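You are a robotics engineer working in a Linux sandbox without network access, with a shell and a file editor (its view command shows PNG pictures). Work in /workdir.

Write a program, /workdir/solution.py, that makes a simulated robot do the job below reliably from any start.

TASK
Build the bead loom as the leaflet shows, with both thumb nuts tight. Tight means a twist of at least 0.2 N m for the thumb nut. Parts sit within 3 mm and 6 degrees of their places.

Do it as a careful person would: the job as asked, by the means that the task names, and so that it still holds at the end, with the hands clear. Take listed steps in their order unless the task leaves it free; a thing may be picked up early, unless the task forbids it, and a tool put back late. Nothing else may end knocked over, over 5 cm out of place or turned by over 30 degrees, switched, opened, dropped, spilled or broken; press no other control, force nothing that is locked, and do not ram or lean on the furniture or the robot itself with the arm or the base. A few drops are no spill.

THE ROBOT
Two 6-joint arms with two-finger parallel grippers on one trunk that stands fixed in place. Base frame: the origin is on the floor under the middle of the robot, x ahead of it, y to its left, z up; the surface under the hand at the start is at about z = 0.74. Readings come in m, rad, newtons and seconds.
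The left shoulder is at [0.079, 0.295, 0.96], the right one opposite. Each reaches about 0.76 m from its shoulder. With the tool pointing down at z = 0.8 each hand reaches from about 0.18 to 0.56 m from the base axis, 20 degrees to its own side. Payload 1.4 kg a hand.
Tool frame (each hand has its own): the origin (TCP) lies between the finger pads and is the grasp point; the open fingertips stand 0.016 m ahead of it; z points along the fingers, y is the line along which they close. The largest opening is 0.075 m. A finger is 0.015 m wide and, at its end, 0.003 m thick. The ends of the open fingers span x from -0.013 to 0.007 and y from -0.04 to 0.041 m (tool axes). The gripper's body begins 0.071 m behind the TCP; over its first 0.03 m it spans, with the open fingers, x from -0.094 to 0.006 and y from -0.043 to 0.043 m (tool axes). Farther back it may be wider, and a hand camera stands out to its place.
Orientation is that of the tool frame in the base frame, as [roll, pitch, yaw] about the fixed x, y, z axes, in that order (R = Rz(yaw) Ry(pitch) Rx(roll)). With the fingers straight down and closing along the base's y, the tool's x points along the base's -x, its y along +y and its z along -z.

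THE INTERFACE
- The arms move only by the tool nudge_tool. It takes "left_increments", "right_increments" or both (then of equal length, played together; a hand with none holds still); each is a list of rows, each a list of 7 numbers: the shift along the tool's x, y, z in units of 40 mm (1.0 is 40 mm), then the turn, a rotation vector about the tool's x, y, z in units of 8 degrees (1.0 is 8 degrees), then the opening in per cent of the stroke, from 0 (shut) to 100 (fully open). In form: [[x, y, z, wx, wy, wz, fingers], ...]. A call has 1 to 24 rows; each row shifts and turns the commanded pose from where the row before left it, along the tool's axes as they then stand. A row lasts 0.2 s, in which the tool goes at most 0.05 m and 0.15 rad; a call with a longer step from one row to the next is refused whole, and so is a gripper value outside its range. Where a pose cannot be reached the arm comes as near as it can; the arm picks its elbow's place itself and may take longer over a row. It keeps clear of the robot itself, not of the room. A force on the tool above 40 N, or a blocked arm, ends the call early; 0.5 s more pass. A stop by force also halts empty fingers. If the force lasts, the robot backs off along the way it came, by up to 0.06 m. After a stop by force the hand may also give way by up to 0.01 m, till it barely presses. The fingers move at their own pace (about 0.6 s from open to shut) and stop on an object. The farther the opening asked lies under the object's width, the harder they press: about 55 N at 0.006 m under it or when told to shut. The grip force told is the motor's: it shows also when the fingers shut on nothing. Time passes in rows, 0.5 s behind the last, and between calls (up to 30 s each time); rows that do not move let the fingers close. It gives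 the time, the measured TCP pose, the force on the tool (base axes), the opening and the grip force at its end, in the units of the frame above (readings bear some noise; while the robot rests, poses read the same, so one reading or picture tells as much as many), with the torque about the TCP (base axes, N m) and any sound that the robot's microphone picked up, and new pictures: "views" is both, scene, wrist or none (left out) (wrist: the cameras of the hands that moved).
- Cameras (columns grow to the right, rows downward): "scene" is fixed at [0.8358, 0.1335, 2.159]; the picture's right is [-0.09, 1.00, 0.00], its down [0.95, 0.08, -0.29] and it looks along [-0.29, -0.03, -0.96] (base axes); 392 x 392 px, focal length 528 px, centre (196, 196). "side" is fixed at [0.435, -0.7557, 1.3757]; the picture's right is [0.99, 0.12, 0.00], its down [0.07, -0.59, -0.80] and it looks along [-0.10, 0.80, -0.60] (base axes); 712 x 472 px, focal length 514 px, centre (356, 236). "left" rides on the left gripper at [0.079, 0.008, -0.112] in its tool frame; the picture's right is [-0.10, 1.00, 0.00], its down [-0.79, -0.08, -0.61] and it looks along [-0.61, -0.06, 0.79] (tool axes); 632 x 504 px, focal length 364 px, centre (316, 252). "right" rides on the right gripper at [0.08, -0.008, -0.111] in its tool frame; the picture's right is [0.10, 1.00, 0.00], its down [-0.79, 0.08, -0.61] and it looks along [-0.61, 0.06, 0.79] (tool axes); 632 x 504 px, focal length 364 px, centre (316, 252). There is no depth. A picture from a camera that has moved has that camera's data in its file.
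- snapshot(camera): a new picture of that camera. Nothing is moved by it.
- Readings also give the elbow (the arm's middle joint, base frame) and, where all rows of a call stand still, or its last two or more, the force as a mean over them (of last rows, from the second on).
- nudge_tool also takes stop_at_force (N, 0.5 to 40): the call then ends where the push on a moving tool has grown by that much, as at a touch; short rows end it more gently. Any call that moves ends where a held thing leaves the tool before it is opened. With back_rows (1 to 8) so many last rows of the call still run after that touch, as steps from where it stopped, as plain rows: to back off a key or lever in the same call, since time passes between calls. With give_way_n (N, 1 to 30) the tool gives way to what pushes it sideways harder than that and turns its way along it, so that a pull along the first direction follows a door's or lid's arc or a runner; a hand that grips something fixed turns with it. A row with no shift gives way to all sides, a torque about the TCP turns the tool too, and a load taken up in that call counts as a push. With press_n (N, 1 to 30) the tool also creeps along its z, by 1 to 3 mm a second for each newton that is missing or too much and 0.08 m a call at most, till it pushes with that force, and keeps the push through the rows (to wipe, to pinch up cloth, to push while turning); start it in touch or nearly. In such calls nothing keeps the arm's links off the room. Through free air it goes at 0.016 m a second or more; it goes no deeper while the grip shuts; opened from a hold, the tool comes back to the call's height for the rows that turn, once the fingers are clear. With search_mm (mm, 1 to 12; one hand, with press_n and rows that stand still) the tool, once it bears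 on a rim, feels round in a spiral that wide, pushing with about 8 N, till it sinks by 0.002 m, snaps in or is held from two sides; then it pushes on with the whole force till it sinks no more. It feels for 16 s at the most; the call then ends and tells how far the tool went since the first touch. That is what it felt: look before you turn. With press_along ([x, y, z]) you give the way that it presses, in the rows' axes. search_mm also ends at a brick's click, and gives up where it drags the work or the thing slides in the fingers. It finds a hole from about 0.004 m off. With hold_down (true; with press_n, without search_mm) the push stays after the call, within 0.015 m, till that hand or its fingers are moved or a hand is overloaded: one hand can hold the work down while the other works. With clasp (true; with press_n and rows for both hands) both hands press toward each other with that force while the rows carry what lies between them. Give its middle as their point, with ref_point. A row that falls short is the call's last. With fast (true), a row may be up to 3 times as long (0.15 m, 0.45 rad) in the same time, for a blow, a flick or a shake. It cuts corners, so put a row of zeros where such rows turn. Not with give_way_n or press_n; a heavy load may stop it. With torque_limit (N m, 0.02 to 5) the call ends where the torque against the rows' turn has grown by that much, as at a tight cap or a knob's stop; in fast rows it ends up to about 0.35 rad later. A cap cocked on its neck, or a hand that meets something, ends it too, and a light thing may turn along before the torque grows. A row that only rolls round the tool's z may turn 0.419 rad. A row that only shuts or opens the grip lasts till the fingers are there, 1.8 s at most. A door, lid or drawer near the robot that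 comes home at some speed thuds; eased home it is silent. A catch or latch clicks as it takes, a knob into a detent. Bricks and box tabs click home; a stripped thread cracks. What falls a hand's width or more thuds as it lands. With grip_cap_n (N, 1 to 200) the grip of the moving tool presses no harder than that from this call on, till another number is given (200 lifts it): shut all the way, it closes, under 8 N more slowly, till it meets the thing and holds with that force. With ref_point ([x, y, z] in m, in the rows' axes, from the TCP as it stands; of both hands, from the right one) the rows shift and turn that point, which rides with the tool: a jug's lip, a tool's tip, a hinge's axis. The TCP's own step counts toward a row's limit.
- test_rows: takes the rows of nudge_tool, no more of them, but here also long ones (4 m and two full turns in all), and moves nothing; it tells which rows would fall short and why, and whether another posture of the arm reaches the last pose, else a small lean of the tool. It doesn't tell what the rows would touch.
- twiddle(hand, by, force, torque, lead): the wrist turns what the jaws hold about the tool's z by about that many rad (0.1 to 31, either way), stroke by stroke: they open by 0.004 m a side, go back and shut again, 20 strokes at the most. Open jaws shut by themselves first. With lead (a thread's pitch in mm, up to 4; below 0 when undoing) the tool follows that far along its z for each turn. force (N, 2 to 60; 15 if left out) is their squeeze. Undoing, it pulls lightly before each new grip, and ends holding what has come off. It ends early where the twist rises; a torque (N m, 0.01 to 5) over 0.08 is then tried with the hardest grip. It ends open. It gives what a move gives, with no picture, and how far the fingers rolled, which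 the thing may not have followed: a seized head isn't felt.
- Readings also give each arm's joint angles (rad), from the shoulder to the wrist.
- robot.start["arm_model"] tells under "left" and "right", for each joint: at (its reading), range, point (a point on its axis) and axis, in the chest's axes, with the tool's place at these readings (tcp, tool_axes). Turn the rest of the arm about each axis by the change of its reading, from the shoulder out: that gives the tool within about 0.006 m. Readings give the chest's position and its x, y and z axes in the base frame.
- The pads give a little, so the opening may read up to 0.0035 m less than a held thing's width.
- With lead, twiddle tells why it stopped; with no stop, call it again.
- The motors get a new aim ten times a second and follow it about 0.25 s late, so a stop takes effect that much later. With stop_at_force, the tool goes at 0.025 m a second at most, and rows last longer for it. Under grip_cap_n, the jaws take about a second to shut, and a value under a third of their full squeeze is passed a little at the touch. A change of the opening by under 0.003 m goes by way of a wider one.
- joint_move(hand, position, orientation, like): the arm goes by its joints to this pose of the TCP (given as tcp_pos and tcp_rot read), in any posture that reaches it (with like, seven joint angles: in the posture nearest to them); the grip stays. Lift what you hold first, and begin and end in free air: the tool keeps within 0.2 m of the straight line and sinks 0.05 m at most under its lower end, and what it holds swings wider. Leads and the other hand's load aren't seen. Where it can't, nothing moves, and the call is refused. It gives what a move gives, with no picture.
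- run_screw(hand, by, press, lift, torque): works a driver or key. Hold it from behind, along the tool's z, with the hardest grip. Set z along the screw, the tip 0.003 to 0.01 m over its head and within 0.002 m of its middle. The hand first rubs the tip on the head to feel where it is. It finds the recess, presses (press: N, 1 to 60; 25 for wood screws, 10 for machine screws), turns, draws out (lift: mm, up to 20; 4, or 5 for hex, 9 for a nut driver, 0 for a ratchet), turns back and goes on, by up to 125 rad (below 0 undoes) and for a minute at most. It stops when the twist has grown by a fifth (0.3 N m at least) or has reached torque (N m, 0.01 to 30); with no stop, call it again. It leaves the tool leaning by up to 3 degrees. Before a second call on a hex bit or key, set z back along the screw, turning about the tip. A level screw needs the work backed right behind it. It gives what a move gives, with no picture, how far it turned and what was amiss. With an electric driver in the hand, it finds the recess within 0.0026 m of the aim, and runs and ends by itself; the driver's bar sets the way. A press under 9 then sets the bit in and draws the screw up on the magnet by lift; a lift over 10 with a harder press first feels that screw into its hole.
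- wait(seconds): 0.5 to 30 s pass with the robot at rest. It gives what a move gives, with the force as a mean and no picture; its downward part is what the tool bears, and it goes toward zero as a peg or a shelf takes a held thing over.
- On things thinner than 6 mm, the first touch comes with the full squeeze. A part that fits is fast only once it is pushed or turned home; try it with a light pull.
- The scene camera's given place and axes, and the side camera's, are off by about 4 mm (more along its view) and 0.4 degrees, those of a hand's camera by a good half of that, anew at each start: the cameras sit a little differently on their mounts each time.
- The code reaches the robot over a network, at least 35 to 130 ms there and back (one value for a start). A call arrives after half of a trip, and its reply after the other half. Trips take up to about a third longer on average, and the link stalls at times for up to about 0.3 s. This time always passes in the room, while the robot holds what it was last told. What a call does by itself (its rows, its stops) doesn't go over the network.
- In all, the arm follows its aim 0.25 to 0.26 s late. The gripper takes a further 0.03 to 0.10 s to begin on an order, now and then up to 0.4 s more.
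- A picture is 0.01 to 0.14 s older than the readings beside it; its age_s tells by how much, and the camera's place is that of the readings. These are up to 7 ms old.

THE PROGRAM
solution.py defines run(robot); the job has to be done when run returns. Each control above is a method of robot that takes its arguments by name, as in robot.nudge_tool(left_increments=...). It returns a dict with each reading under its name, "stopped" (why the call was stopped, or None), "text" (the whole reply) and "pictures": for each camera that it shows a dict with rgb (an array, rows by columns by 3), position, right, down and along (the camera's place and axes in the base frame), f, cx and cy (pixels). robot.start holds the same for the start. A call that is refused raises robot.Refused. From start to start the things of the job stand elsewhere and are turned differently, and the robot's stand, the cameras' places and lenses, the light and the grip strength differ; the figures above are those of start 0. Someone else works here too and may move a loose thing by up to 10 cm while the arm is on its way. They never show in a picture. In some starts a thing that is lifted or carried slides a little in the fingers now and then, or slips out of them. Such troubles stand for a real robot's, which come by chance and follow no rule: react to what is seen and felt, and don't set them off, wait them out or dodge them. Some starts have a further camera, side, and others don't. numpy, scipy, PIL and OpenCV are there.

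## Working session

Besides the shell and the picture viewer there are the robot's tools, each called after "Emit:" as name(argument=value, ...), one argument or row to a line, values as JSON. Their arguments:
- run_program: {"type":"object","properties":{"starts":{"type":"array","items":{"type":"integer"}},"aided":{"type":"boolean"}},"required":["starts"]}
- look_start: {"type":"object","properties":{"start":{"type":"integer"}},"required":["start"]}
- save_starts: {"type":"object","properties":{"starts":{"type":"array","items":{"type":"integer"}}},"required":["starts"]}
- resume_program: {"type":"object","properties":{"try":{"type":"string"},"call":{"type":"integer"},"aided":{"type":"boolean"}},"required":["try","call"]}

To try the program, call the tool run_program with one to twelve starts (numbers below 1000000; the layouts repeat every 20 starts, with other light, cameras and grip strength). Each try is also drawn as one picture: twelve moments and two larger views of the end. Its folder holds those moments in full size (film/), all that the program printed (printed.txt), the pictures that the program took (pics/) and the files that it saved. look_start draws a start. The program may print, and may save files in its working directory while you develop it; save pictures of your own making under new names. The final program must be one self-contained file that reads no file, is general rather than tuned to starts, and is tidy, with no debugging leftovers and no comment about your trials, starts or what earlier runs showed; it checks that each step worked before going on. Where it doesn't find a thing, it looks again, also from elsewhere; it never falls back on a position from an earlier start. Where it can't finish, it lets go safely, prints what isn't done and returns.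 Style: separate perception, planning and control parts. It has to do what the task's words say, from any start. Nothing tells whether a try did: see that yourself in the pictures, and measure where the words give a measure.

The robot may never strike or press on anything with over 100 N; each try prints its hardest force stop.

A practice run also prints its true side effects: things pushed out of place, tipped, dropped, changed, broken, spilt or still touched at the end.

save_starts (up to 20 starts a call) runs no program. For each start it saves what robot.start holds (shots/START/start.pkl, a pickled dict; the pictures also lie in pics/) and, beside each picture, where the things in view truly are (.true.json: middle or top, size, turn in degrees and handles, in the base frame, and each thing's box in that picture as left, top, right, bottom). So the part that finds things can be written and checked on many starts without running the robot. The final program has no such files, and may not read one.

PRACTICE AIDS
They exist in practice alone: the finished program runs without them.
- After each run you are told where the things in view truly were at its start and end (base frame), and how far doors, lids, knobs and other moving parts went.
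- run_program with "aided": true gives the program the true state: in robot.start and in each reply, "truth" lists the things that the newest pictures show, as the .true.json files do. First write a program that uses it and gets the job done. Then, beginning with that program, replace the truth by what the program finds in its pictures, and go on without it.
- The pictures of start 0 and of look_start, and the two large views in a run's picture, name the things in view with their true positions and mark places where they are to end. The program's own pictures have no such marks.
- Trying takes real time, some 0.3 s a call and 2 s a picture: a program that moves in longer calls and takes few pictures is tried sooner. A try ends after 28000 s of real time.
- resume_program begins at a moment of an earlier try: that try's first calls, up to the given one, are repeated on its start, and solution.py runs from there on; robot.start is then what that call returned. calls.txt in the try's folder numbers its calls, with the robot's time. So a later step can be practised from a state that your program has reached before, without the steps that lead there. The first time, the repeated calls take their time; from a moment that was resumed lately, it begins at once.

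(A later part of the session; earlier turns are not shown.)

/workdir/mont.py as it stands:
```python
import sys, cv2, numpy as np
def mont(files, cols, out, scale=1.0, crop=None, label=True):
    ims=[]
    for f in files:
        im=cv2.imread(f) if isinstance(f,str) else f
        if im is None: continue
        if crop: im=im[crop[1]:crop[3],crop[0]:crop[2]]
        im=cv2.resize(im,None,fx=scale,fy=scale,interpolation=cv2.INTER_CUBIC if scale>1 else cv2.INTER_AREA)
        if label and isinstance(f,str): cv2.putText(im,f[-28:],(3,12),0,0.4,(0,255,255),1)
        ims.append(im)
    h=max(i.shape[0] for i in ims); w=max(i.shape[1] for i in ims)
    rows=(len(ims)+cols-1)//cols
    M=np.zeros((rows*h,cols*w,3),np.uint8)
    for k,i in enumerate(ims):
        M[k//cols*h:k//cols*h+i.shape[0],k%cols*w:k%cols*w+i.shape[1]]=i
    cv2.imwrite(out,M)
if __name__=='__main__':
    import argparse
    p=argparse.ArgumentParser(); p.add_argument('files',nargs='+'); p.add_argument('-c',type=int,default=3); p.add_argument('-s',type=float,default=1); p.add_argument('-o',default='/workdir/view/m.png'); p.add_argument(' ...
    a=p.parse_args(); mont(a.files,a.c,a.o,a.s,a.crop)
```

View /workdir/view/sides.png

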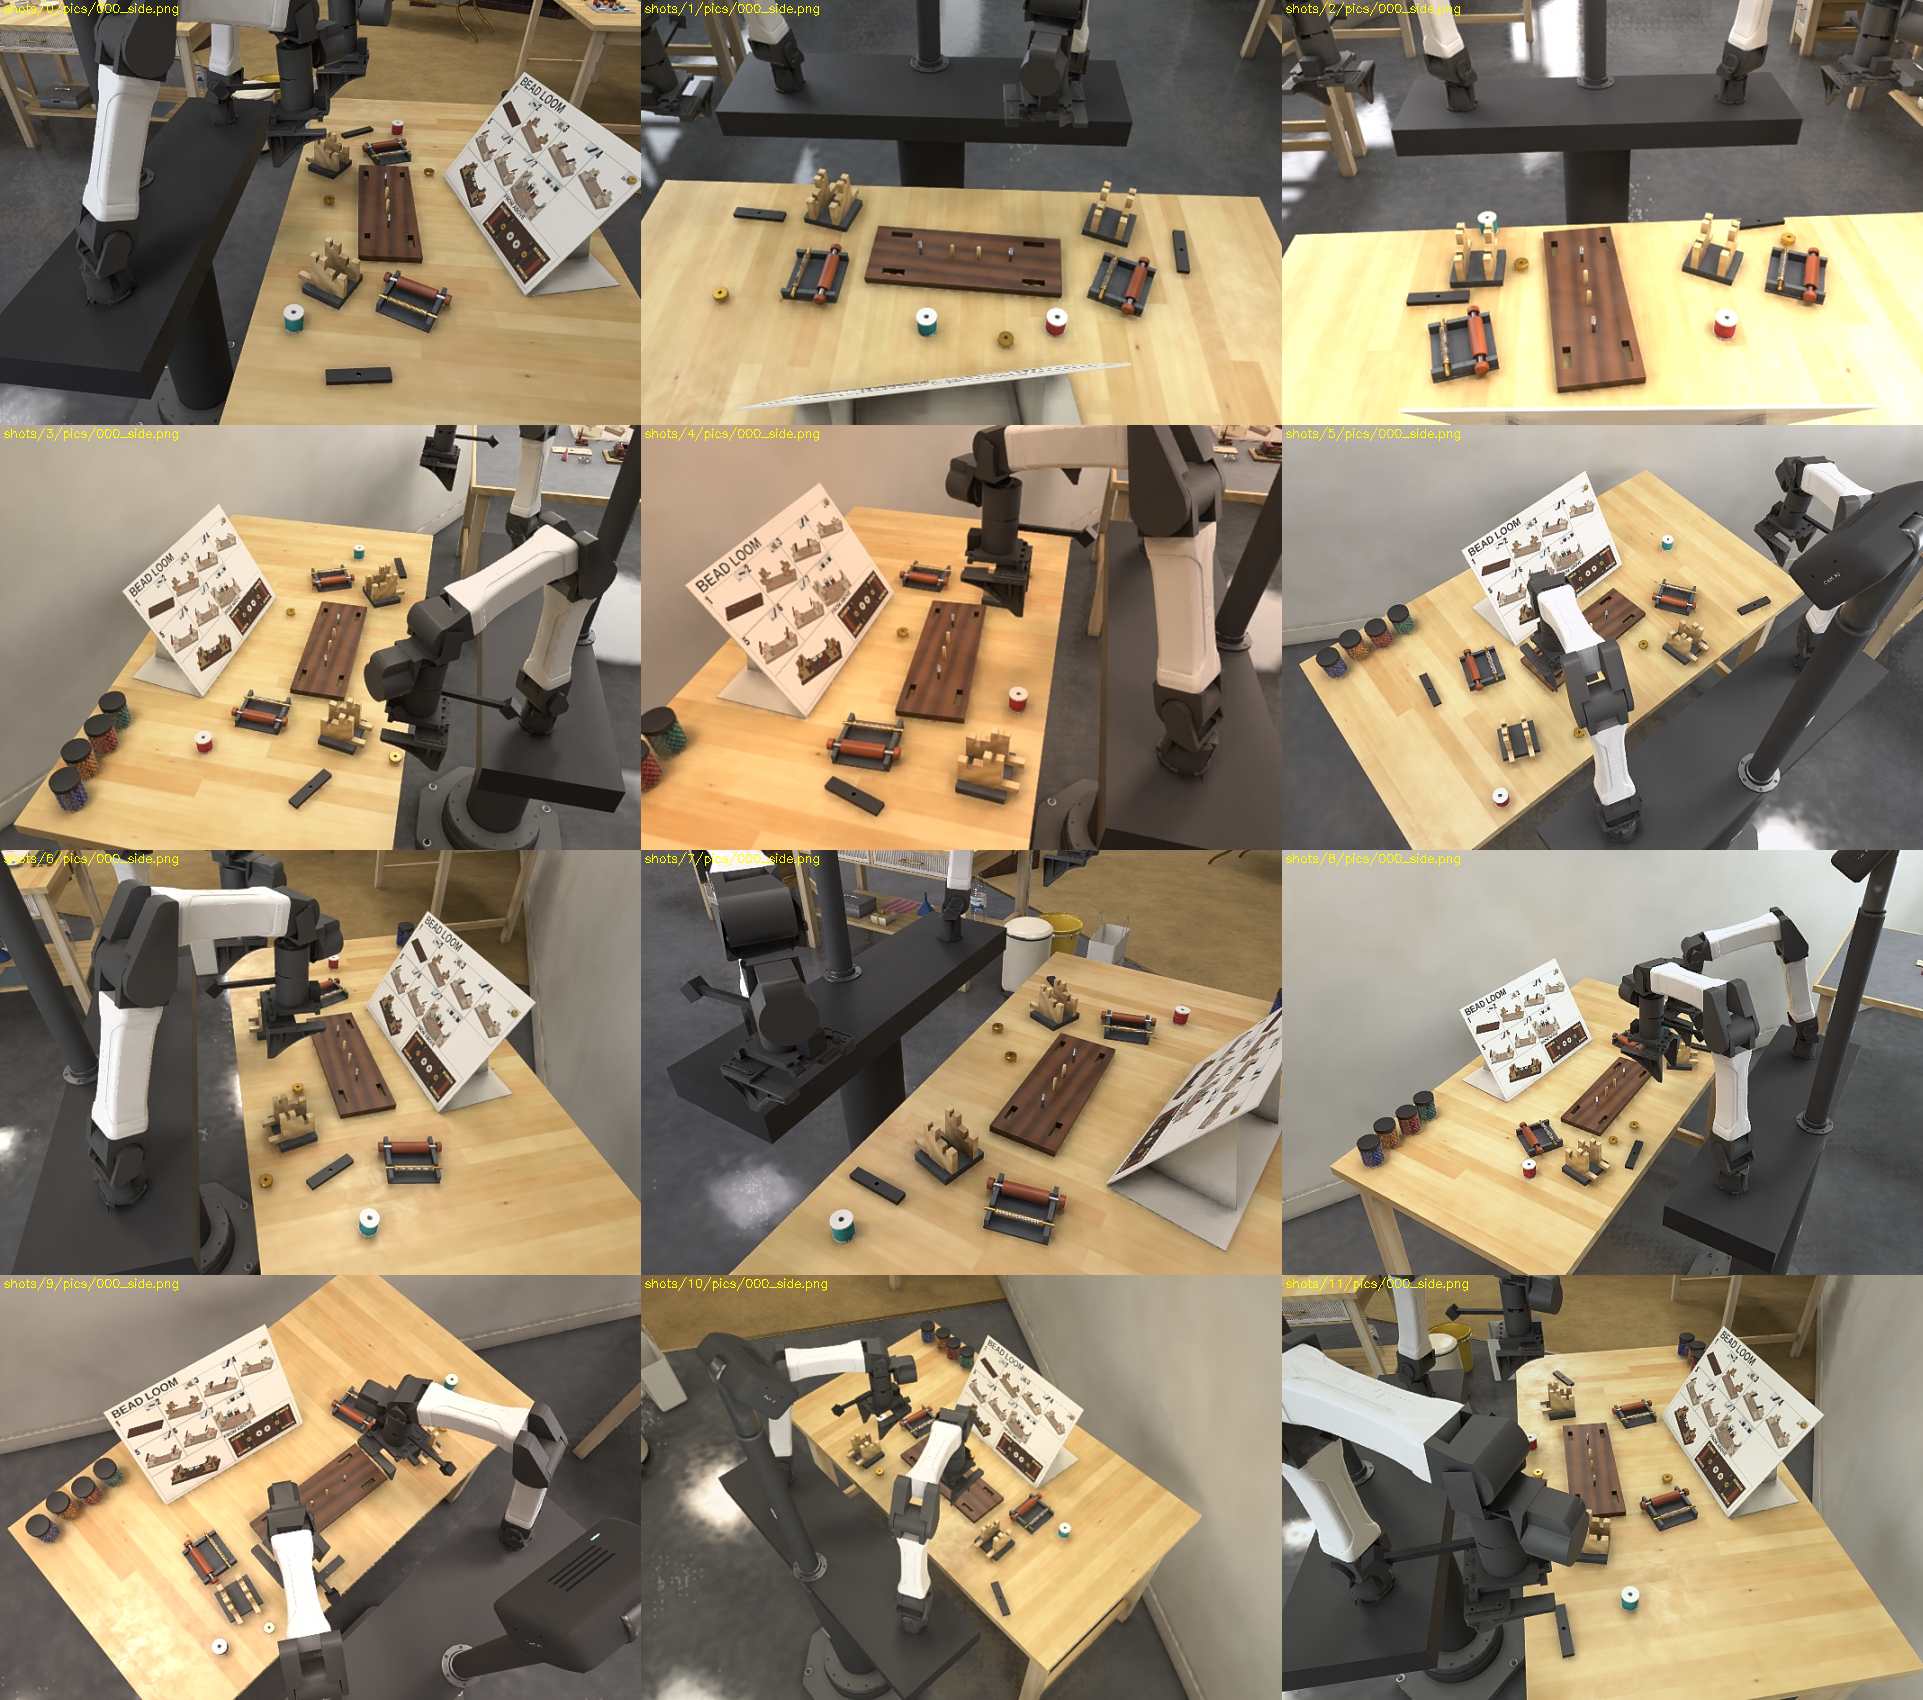

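```bash
cd /workdir; cat > solution.py <<'EOF'
import numpy as np, pickle
from scipy.spatial.transform import Rotation as Ro
np.set_printoptions(precision=4,suppress=True,linewidth=200)
DOWN=np.diag([-1.,1,-1])
def pose(r,h):
    return np.array(r[h+'_tcp_pos']), Ro.from_euler('xyz',r[h+'_tcp_rot']).as_matrix()
def rows_to(p0,R0,p1,R1,g):
    rv=Ro.from_matrix(R0.T@R1).as_rotvec()
    n=int(max(1,np.ceil(np.linalg.norm(p1-p0)/0.035),np.ceil(np.linalg.norm(rv)/0.12)))
    R=R0.copy(); rows=[]
    for i in range(n):
        d=R.T@(p1-p0)/n
        rows.append(list(d/0.04)+list(rv/n/np.radians(8))+[g])
        R=R@Ro.from_rotvec(rv/n).as_matrix()
    return rows
def run(robot):
    r=robot.start
    log=[]
    def go(h,p,R,g=100,views=None):
        nonlocal r
        p0,R0=pose(r,h)
        rows=rows_to(p0,R0,np.array(p),R,g)+[[0]*6+[g]]*2
        kw={h+'_increments':rows}
        if views: kw['views']=views
        r=robot.nudge_tool(**kw)
        p1,R1=pose(r,h)
        print('go',h,np.array(p),'err',(p1-p)*1000,np.degrees(Ro.from_matrix(R1@R.T).as_rotvec()),r['stopped'],r['clock'])
        log.append(r)
    go('right',[0.3,-0.35,1.0],DOWN)
    print(r['text']); print(r.keys())
    for p,t in [([0.45,0.15,1.03],25),([0.55,0.2,1.02],35),([0.6,0.2,0.96],35),([0.6,0.08,0.96],35),([0.58,0.2,0.88],35),([0.58,0.08,0.88],35),([0.65,0.25,1.0],40),([0.65,0.15,1.0],40),([0.65,0.05,1.0],40)]:
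        R=Ro.from_euler('y',-t,degrees=True).as_matrix()@DOWN
        go('left',p,R,views='wrist')
    print(r['text'])
    for k in range(3):
        r=robot.nudge_tool(left_increments=[[0]*6+[100]]*2)
        print(pose(r,'left')[0], r['left_wrist_force'], r['clock'])
    pickle.dump(log,open('log.pkl','wb'))
EOF
```

```text
(no output)
```

Emit:
run_program(
  starts=[0],
  aided=true,
)

```text
start 0: the program ran to its end; ended at 21 s after 13 calls; force stops 0; side effects: none; picture: runs/002_start0/film.png
truly, at the start (base frame, m): loom base middle [0.484, 0.113, 0.766], turned -87.0 degrees; loom cheek middle [0.34, 0.316, 0.785], turned -28.0 degrees; loom cheek middle [0.318, 0.274, 0.785], turned -28.0 degrees; warp roller middle [0.477, 0.393, 0.76], turned -68.0 degrees; spring reed middle [0.496, 0.348, 0.76], turned -67.0 degrees; clamp bar middle [0.398, 0.493, 0.745], turned -55.0 degrees; teal thread spool middle [0.328, -0.241, 0.758], turned -130.0 degrees; loom cheek middle [0.388, -0.114, 0.785], turned -26.0 degrees; loom cheek middle [0.367, -0.157, 0.785], turned -26.0 degrees; warp roller middle [0.54, -0.146, 0.76], turned -113.0 degrees; spring reed middle [0.521, -0.191, 0.76], turned -113.0 degrees; clamp bar middle [0.444, -0.33, 0.745], turned 99.0 degrees; red thread spool middle [0.515, 0.507, 0.758], turned 176.0 degrees; thumb nut middle [0.593, 0.283, 0.747], turned -158.0 degrees; thumb nut middle [0.351, 0.13, 0.747], turned -156.0 degrees; cheek stand middle [0.337, 0.291, 0.748], turned -28.0 degrees
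truly, at the end (base frame, m): loom base middle [0.484, 0.113, 0.766], turned -87.0 degrees; loom cheek middle [0.34, 0.316, 0.785], turned -28.0 degrees; loom cheek middle [0.318, 0.274, 0.785], turned -28.0 degrees; warp roller middle [0.477, 0.393, 0.76], turned -68.0 degrees; spring reed middle [0.496, 0.348, 0.76], turned -67.0 degrees; clamp bar middle [0.398, 0.493, 0.745], turned -55.0 degrees; teal thread spool middle [0.328, -0.241, 0.758], turned -130.0 degrees; loom cheek middle [0.388, -0.114, 0.785], turned -26.0 degrees; loom cheek middle [0.367, -0.157, 0.785], turned -26.0 degrees; warp roller middle [0.54, -0.146, 0.76], turned -113.0 degrees; spring reed middle [0.521, -0.191, 0.76], turned -113.0 degrees; clamp bar middle [0.444, -0.33, 0.745], turned 99.0 degrees; red thread spool middle [0.515, 0.507, 0.758], turned 176.0 degrees; thumb nut middle [0.593, 0.283, 0.747], turned -158.0 degrees; thumb nut middle [0.351, 0.13, 0.747], turned -156.0 degrees; leaflet middle [0.776, 0.101, 0.873], turned -75.0 degrees
58, -0.161]
right_elbow: [0.0908, -0.305, 1.2262]
right joints allow a turn about the tool's z of: [2.269, -1.92]
chest position: [-0.0001, -0.0001, 0.96]
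chest axes: [[1.0, 0.0, 0.0], [0.0, 1.0, 0.0], [0.0, 0.0, 1.0]]
dict_keys(['stopped', 'text', 'clock', 'left_tcp_pos', 'left_tcp_rot', 'left_wrist_force', 'left_mean force', 'left_wrist_torque', 'left_width', 'left_gripper_force', 'left_joint angles', 'left_elbow', 'right_tcp_pos', 'right_tcp_rot', 'right_wrist_force', 'right_mean force', 'right_wrist_torque', 'right_width', 'right_gripper_force', 'right_joint angles', 'right_elbow', "right joints allow a turn about the tool's z of", 'chest position', 'chest axes', 'truth', 'pictures'])
go left [0.45 0.15 1.03] err [-6.6  2.8 -1. ] [ 0.0878  1.1073 -0.4545] None 5.0
go left [0.55 0.2  1.02] err [-1.8 -1.4  5.1] [ 0.0759 -0.1216  1.175 ] None 6.9
go left [0.6  0.2  0.96] err [ 2.3 -2.3 -0.7] [-0.0282 -0.2369 -0.2254] None 8.6
go left [0.6  0.08 0.96] err [9.1 4.3 5.9] [-1.0746 -2.4584 -2.174 ] None 10.0
go left [0.58 0.2  0.88] err [-22.9   9.7 -29.2] [1.8651 5.2243 2.3375] None 12.0
go left [0.58 0.08 0.88] err [ 9.3 -5.5 34.2] [-1.3782 -4.5253 -1.7481] None 13.8
go left [0.65 0.25 1.  ] err [0.1 3.8 3.8] [ 0.3438 -0.7893  2.092 ] None 16.1
go left [0.65 0.15 1.  ] err [-0.4 91.   5.6] [ 0.2496 -1.1944  0.8154] None 16.9
go left [0.65 0.05 1.  ] err [ -5.3 169.3  -0.2] [ 0.2011 -0.1077 -0.2084] None 17.7
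clock: 17.7
left_tcp_pos: [0.6447, 0.2193, 0.9998]
left_tcp_rot: [3.137, 0.7, 3.135]
left_wrist_force: [-0.4, 0.2, 0.2]
left_wrist_torque: [0.06, 0.01, -0.04]
left_width: 0.0751
left_gripper_force: 0.0
left_joint angles: [0.157, 1.047, 0.0, 0.265, 1.136, 1.672, 0.115]
left_elbow: [0.3039, 0.2583, 1.0903]
left hand out of reach, approached as far as the arm can: row 1 (row 1: the arm can't take that pose from this posture; short by 0.011 m and 0.0 rad)
right_tcp_pos: [0.2997, -0.3492, 0.9995]
right_tcp_rot: [-3.134, 0.005, 3.134]
right_wrist_force: [-1.8, 0.2, -1.3]
right_wrist_torque: [-0.05, -0.03, -0.03]
right_width: 0.075
right_gripper_force: 0.2
right_joint angles: [-0.169, 0.056, 0.0, 1.691, 1.389, 1.578, -0.162]
right_elbow: [0.0908, -0.305, 1.2262]
left joints allow a turn about the tool's z of: [0.524, -0.175]
chest position: [-0.0001, -0.0001, 0.96]
chest axes: [[1.0, 0.0, 0.0], [0.0, 1.0, 0.0], [0.0, 0.0, 1.0]]
[0.6441 0.2187 0.9856] [2.1, -0.2, 0.2] 18.7
[0.6436 0.2188 0.9834] [0.7, 0.0, -0.7] 19.7
[0.6436 0.2188 0.9834] [1.0, 0.7, -0.5] 20.7
```

```bash
cd /workdir; ls -R runs | head -60; cat runs/002_start0/calls.txt | cut -c1-300; head -c 2500 runs/002_start0/printed.txt; python3 mont.py runs/002_start0/pics/00[2-9]_left.png runs/002_start0/pics/01*_left.png -c 3
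```

```text
runs:
002_start0

runs/002_start0:
calls.txt
film
film.png
log.pkl
pics
printed.txt
solution.py

runs/002_start0/film:
00_0s.png
01_0s.png
02_5s.png
03_5s.png
04_5s.png
05_12s.png
06_12s.png
07_18s.png
08_18s.png
09_18s.png
10_21s.png
11_21s.png

runs/002_start0/pics:
000_left.json
000_left.png
000_right.json
000_right.png
000_scene.json
000_scene.png
000_side.json
000_side.png
002_left.json
002_left.png
004_left.json
004_left.png
005_left.json
005_left.png
006_left.json
006_left.png
007_left.json
007_left.png
009_left.json
009_left.png
010_left.json
010_left.png
011_left.json
011_left.png
012_left.json
012_left.png
1 3.0 s nudge_tool
2 5.0 s nudge_tool
3 6.9 s nudge_tool
4 8.6 s nudge_tool
5 10.0 s nudge_tool
6 12.0 s nudge_tool
7 13.8 s nudge_tool
8 16.1 s nudge_tool
9 16.9 s nudge_tool
10 17.7 s nudge_tool
11 18.7 s nudge_tool
12 19.7 s nudge_tool
13 20.7 s nudge_tool
go right [ 0.3  -0.35  1.  ] err [-1.3  0.8 -1.5] [-0.4926 -0.0552 -0.4926] None 3.0
clock: 3.0
left_tcp_pos: [0.331, 0.2152, 0.9834]
left_tcp_rot: [-3.138, 0.005, 3.133]
left_wrist_force: [-0.3, -1.2, 0.4]
left_mean force: [0.28, -0.07, -0.22]
left_wrist_torque: [-0.02, 0.0, 0.01]
left_width: 0.0751
left_gripper_force: 0.1
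left_joint angles: [0.264, 0.201, 0.0, 1.588, 1.346, 1.569, 0.255]
left_elbow: [0.1293, 0.2804, 1.2186]
right_tcp_pos: [0.2987, -0.3492, 0.9985]
right_tcp_rot: [-3.133, 0.001, 3.133]
right_wrist_force: [-2.1, -0.2, -2.2]
right_mean force: [-2.12, 0.26, -1.72]
right_wrist_torque: [-0.05, -0.05, -0.05]
right_width: 0.075
right_gripper_force: 0.0
right_joint angles: [-0.169, 0.054, 0.0, 1.695, 1.388, 1.58, -0.161]
right_elbow: [0.0908, -0.305, 1.2262]
right joints allow a turn about the tool's z of: [2.269, -1.92]
chest position: [-0.0001, -0.0001, 0.96]
chest axes: [[1.0, 0.0, 0.0], [0.0, 1.0, 0.0], [0.0, 0.0, 1.0]]
dict_keys(['stopped', 'text', 'clock', 'left_tcp_pos', 'left_tcp_rot', 'left_wrist_force', 'left_mean force', 'left_wrist_torque', 'left_width', 'left_gripper_force', 'left_joint angles', 'left_elbow', 'right_tcp_pos', 'right_tcp_rot', 'right_wrist_force', 'right_mean force', 'right_wrist_torque', 'right_width', 'right_gripper_force', 'right_joint angles', 'right_elbow', "right joints allow a turn about the tool's z of", 'chest position', 'chest axes', 'truth', 'pictures'])
go left [0.45 0.15 1.03] err [-6.6  2.8 -1. ] [ 0.0878  1.1073 -0.4545] None 5.0
go left [0.55 0.2  1.02] err [-1.8 -1.4  5.1] [ 0.0759 -0.1216  1.175 ] None 6.9
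go left [0.6  0.2  0.96] err [ 2.3 -2.3 -0.7] [-0.0282 -0.2369 -0.2254] None 8.6
go left [0.6  0.08 0.96] err [9.1 4.3 5.9] [-1.0746 -2.4584 -2.174 ] None 10.0
go left [0.58 0.2  0.88] err [-22.9   9.7 -29.2] [1.8651 5.2243 2.3375] None 12.0
go left [0.58 0.08 0.88] err [ 9.3 -5.5 34.2] [-1.3782 -4.5253 -1.7481] None 13.8
go left [0.65 0.25 1.  ] err [0.1 3.8 3.8] [ 0.3438 -0.7893  2.092 ] None 16.1
go left [0.65 0.15 1.  ] err [-0.4 91.   5.6] [ 0.2496 -1.1944  0.8154] None 16.9
go left [0.65 0.05 1.  ] err [ -5.3 169.3  -0.2] [ 0.2011 -0.1077 -0.2084] None 17.7
clock: 17.7
left_tcp_pos: [0.6447, 0.2193, 0.9998]
left_tcp_rot: [3.137, 0.7, 3.135]
left_wrist_force: [-0.4, 0.2, 0.2]
left_wrist_torque: [0.06, 0.01, -0.04]
left_width: 0.0751
left_gripper_force: 0.0
left_joint angles: [0.157, 1.047, 0.0, 0.265, 1.136, 1.672, 0.115]
left_elbow: [0.3039, 0.2583, 1.0903]
left hand out of reach, approached 
```

View /workdir/view/m.png

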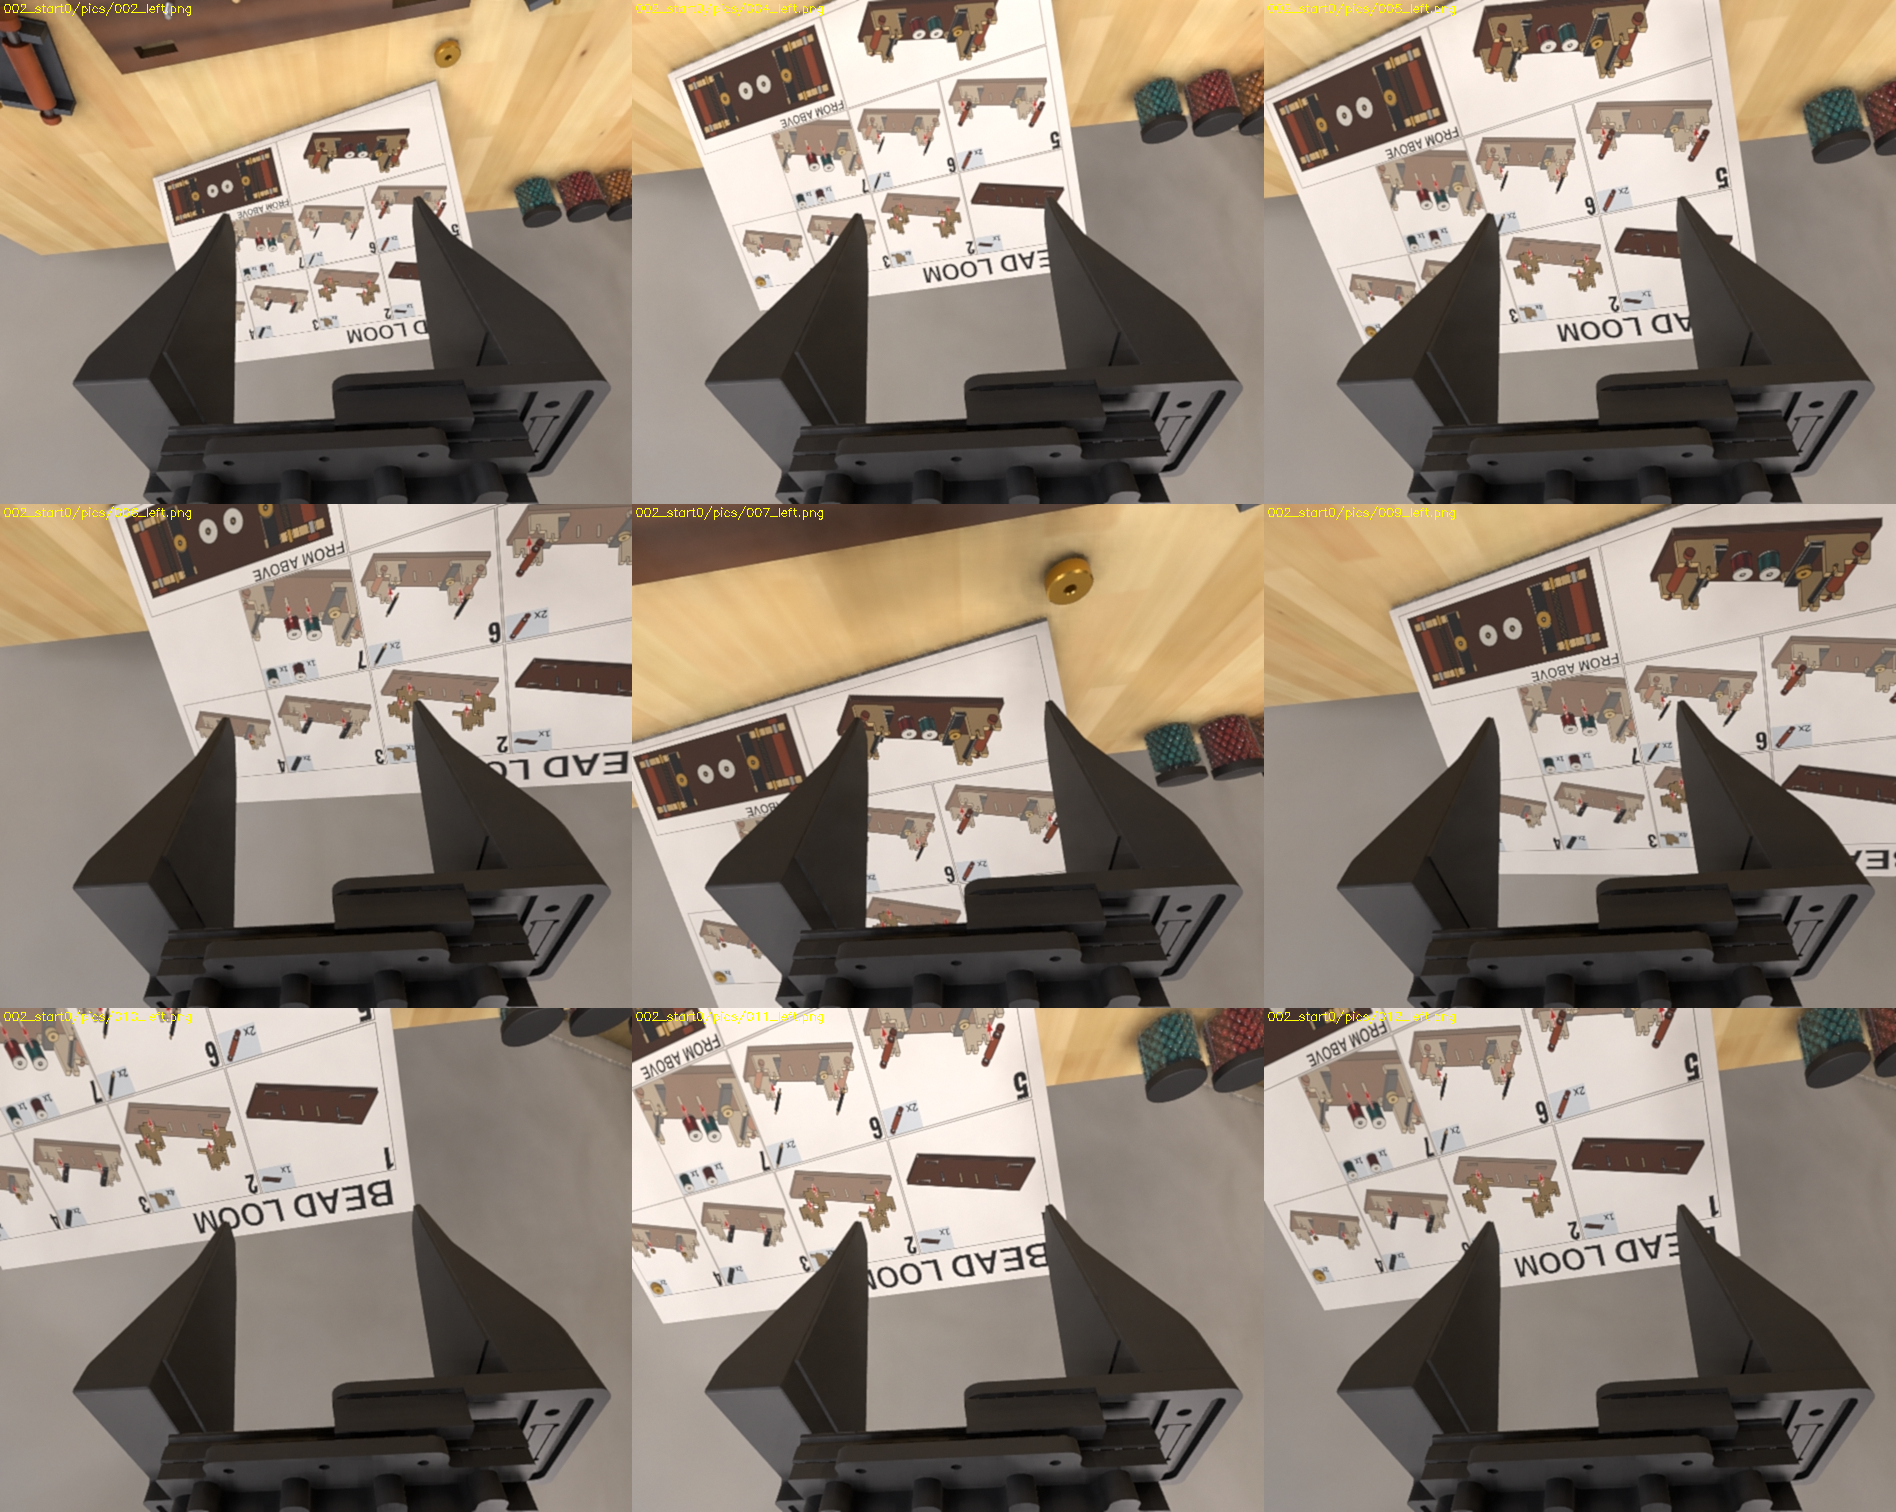

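View /workdir/runs/002_start0/film.png

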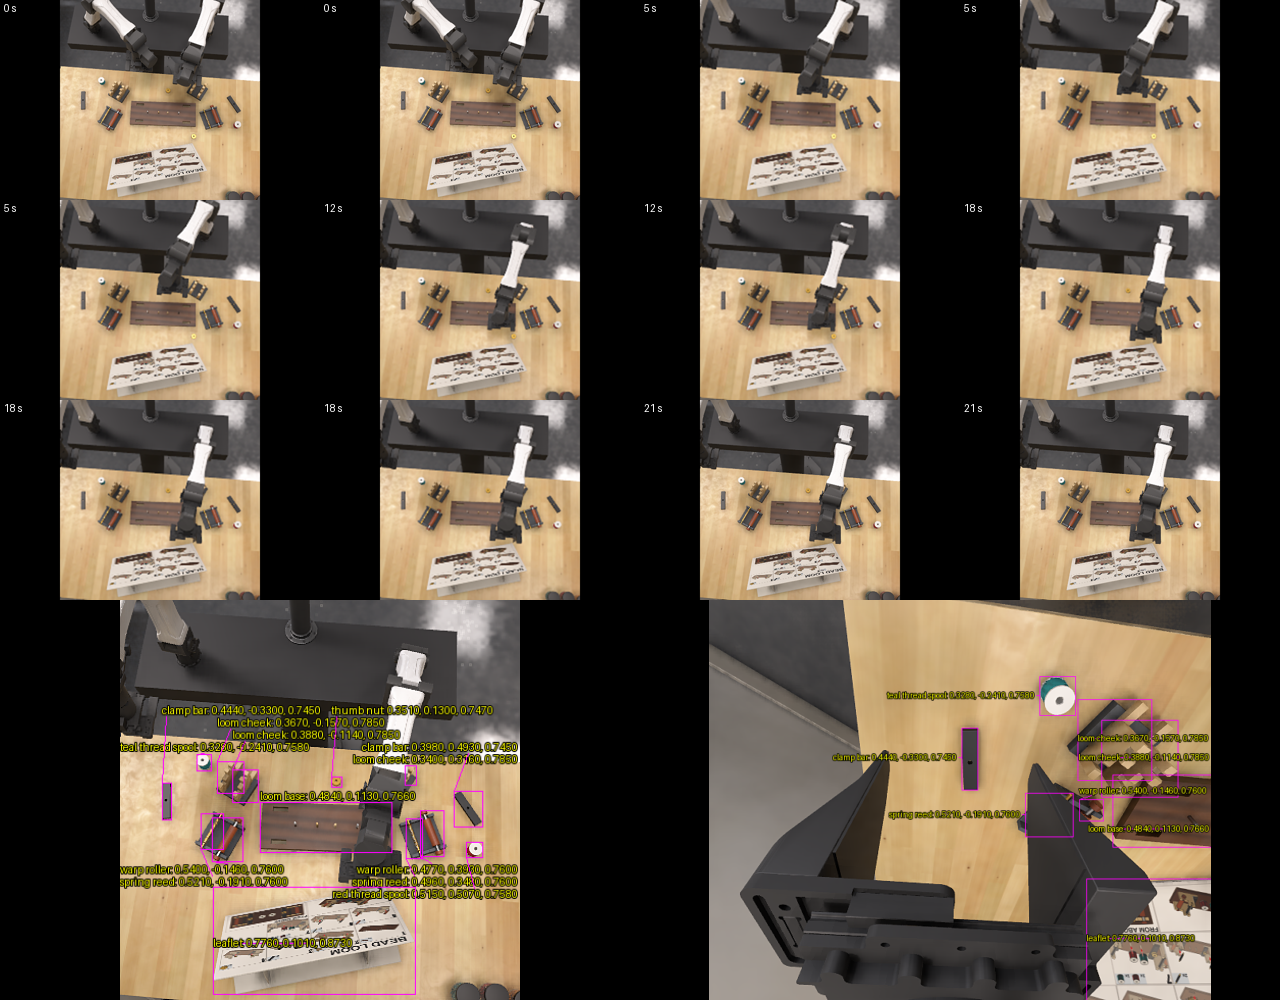

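```bash
cd /workdir; python3 - <<'EOF'
import cv2,numpy as np
from mont import mont
P='runs/002_start0/pics/'
def c(n,b,s):
    im=cv2.imread(P+n+'_left.png')[b[1]:b[3],b[0]:b[2]]
    return cv2.resize(cv2.rotate(im,cv2.ROTATE_180),None,fx=s,fy=s,interpolation=cv2.INTER_LANCZOS4)
mont([c('009',(370,0,632,130),4),c('009',(120,30,382,200),4),c('011',(0,0,262,200),4),c('011',(150,130,412,260),4)],2,'view/m.png')
EOF
```

```text
(no output)
```

View /workdir/view/m.png

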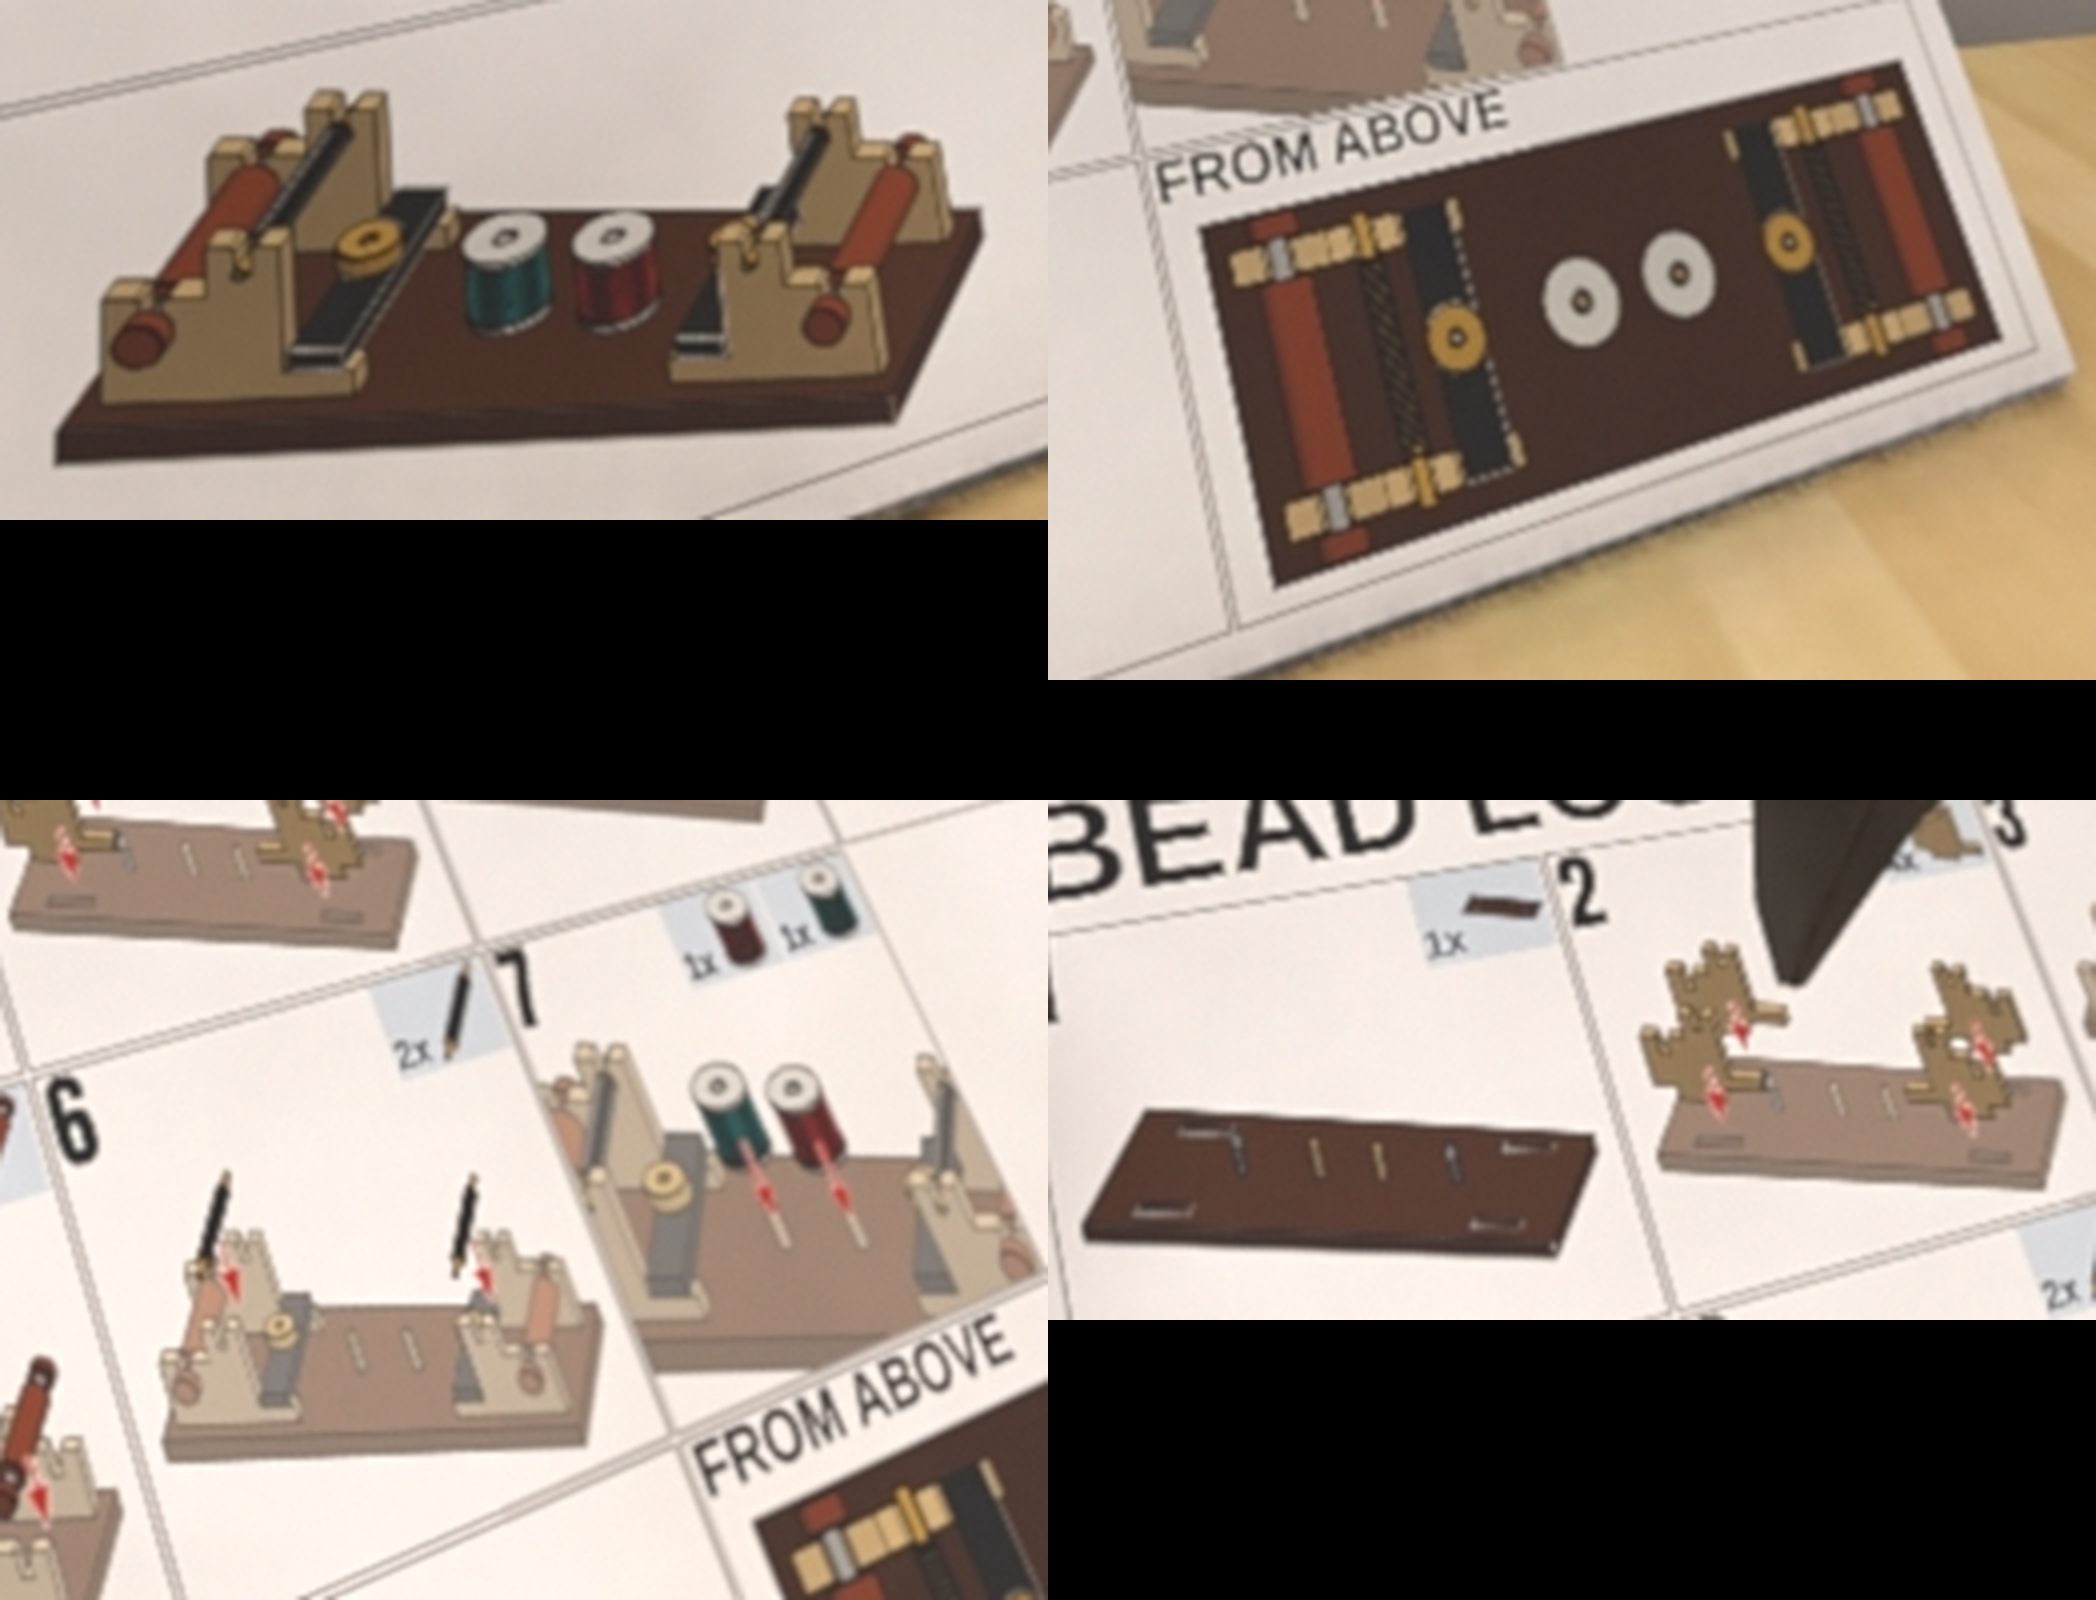

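```bash
cd /workdir; mkdir -p dev; cat > dev/kin0.py <<'EOF'
import pickle,numpy as np
from scipy.spatial.transform import Rotation as Ro
from scipy.optimize import least_squares
np.set_printoptions(precision=5,suppress=True,linewidth=200)
def poe(m,q):
    p=np.array(m['tcp']); R=np.array(m['tool_axes']).T
    for j in reversed(range(7)):
        a=np.array(m['axis'][j])
        if not a.any(): continue
        Q=Ro.from_rotvec(a/np.linalg.norm(a)*(q[j]-m['at'][j])).as_matrix()
        p=Q@(p-m['point'][j])+m['point'][j]; R=Q@R
    return p,R
for h in ['left','right']:
    P=[]
    for i in range(20):
        s=pickle.load(open(f'shots/{i}/start.pkl','rb'))
        m=s['arm_model'][h]
        q0=np.array([0,0,0,np.pi/2,np.pi/2,np.pi/2,0])
        pts=[];ax=[]
        for k in range(7):
            p=np.array(m['point'][k]); v=np.array(m['axis'][k])
            for j in reversed(range(k)):
                a=np.array(m['axis'][j])
                if not a.any(): continue
                Q=Ro.from_rotvec(a/np.linalg.norm(a)*(q0[j]-m['at'][j])).as_matrix()
                p=Q@(p-m['point'][j])+m['point'][j]; v=Q@v
            pts.append(p); ax.append(v)
        p,R=poe(m,q0)
        P.append(np.vstack(pts+[p]+ax+[R]))
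    print(h); print(np.hstack([np.mean(P,0),np.std(P,0)]))
    print(m['range'])
# camera in tool frame
for h in ['left','right']:
    A=[]
    for i in range(20):
        s=pickle.load(open(f'shots/{i}/start.pkl','rb'))
        c=s['pictures'][h]; R=Ro.from_euler('xyz',s[h+'_tcp_rot']).as_matrix()
        A.append(np.vstack([R.T@(c['position']-s[h+'_tcp_pos']),R.T@c['right'],R.T@c['down'],R.T@c['along']]))
    print(h); print(np.hstack([np.mean(A,0),np.std(A,0)]))
EOF
python3 dev/kin0.py
```

```text
left
[[ 0.06     0.3     -0.0409   0.       0.       0.     ]
 [ 0.07999  0.29998 -0.       0.00003  0.00003  0.     ]
 [ 0.07999  0.29998 -0.       0.00003  0.00003  0.     ]
 [ 0.07999  0.29998  0.26401  0.00003  0.00002  0.00003]
 [ 0.325    0.29997  0.32401  0.00004  0.00003  0.00003]
 [ 0.3645   0.30001  0.25     0.00003  0.00003  0.00003]
 [ 0.325    0.29999  0.21471  0.00003  0.00003  0.00003]
 [ 0.28101  0.29999  0.08371  0.00004  0.00003  0.00004]
 [ 0.       0.      -1.       0.       0.       0.     ]
 [ 0.00001  1.00001  0.       0.00006  0.00003  0.     ]
 [ 0.       0.       0.       0.       0.       0.     ]
 [ 0.00001  1.00001 -0.       0.00006  0.00003  0.     ]
 [ 0.00001  1.00001 -0.       0.00006  0.00003  0.     ]
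 [ 1.      -0.00002  0.00001  0.00003  0.00007  0.00008]
 [-0.00001 -0.00001  1.       0.00008  0.00006  0.00003]
 [-1.00001  0.00001  0.00001  0.00003  0.00009  0.00008]
 [ 0.00002  1.00001  0.00001  0.00009  0.00003  0.00006]
 [-0.00001  0.00001 -1.       0.00008  0.00006  0.00003]]
[[-2.58309, 3.01942], [-1.53589, 2.05949], [0.0, 0.0], [0.03491, 3.05433], [-1.53589, 1.53589], [0.03491, 3.10669], [-2.05949, 2.05949]]
right
[[ 0.06    -0.3     -0.0409   0.       0.       0.     ]
 [ 0.07999 -0.29998 -0.       0.00003  0.00002  0.     ]
 [ 0.07999 -0.29998 -0.       0.00003  0.00002  0.     ]
 [ 0.07999 -0.29997  0.26401  0.00003  0.00002  0.00003]
 [ 0.32501 -0.29996  0.32399  0.00004  0.00004  0.00003]
 [ 0.36451 -0.30001  0.25     0.00003  0.00003  0.00003]
 [ 0.32499 -0.29999  0.21468  0.00004  0.00004  0.00003]
 [ 0.28099 -0.29999  0.0837   0.00004  0.00004  0.00003]
 [ 0.       0.       1.       0.       0.       0.     ]
 [-0.00002  1.00001  0.       0.00005  0.00003  0.     ]
 [ 0.       0.       0.       0.       0.       0.     ]
 [-0.00002  1.00001  0.       0.00005  0.00003  0.     ]
 [-0.00002  1.00001  0.       0.00005  0.00003  0.     ]
 [-1.00001 -0.00001  0.00002  0.00003  0.00006  0.00009]
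 [-0.00003  0.00003 -1.00001  0.0001   0.00005  0.00003]
 [-1.       0.00002 -0.00003  0.00003  0.00008  0.0001 ]
 [ 0.00001  1.       0.00003  0.00007  0.00003  0.00005]
 [ 0.00002  0.00001 -1.00001  0.0001   0.00006  0.00003]]
[[-2.58309, 3.01942], [-1.53589, 2.05949], [0.0, 0.0], [0.03491, 3.05433], [-1.53589, 1.53589], [0.03491, 3.10669], [-2.05949, 2.05949]]
left
[[ 0.07951  0.00775 -0.11151  0.00019  0.00018  0.00019]
 [-0.09748  0.99523 -0.00025  0.00084  0.0001   0.00119]
 [-0.78711 -0.07725 -0.61196  0.00053  0.00122  0.00076]
 [-0.60907 -0.05945  0.79089  0.00076  0.00081  0.00058]]
right
[[ 0.07961 -0.00798 -0.11127  0.00087  0.0008   0.00025]
 [ 0.09741  0.99524 -0.00028  0.00083  0.00011  0.00124]
 [-0.78699  0.07685 -0.61216  0.00053  0.00093  0.00062]
 [-0.60925  0.05986  0.79073  0.0006   0.00118  0.00048]]
```

```bash
cd /workdir; python3 - <<'EOF'
import cv2,numpy as np
from mont import mont
def c(f,b,s):
    im=cv2.imread(f)[b[1]:b[3],b[0]:b[2]]
    im=(255*(im/255.)**0.55).astype(np.uint8)
    return cv2.resize(im,None,fx=s,fy=s,interpolation=cv2.INTER_LANCZOS4)
S='shots/%d/pics/000_side.png'
mont([c(S%4,(300,40,500,240),3),c(S%6,(210,90,410,290),3),c(S%3,(390,230,590,430),3),c(S%7,(20,110,220,310),3),c(S%2,(0,0,200,200),3),c(S%11,(130,230,400,472),2.3)],3,'view/m.png')
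EOF
```

```text
(no output)
```

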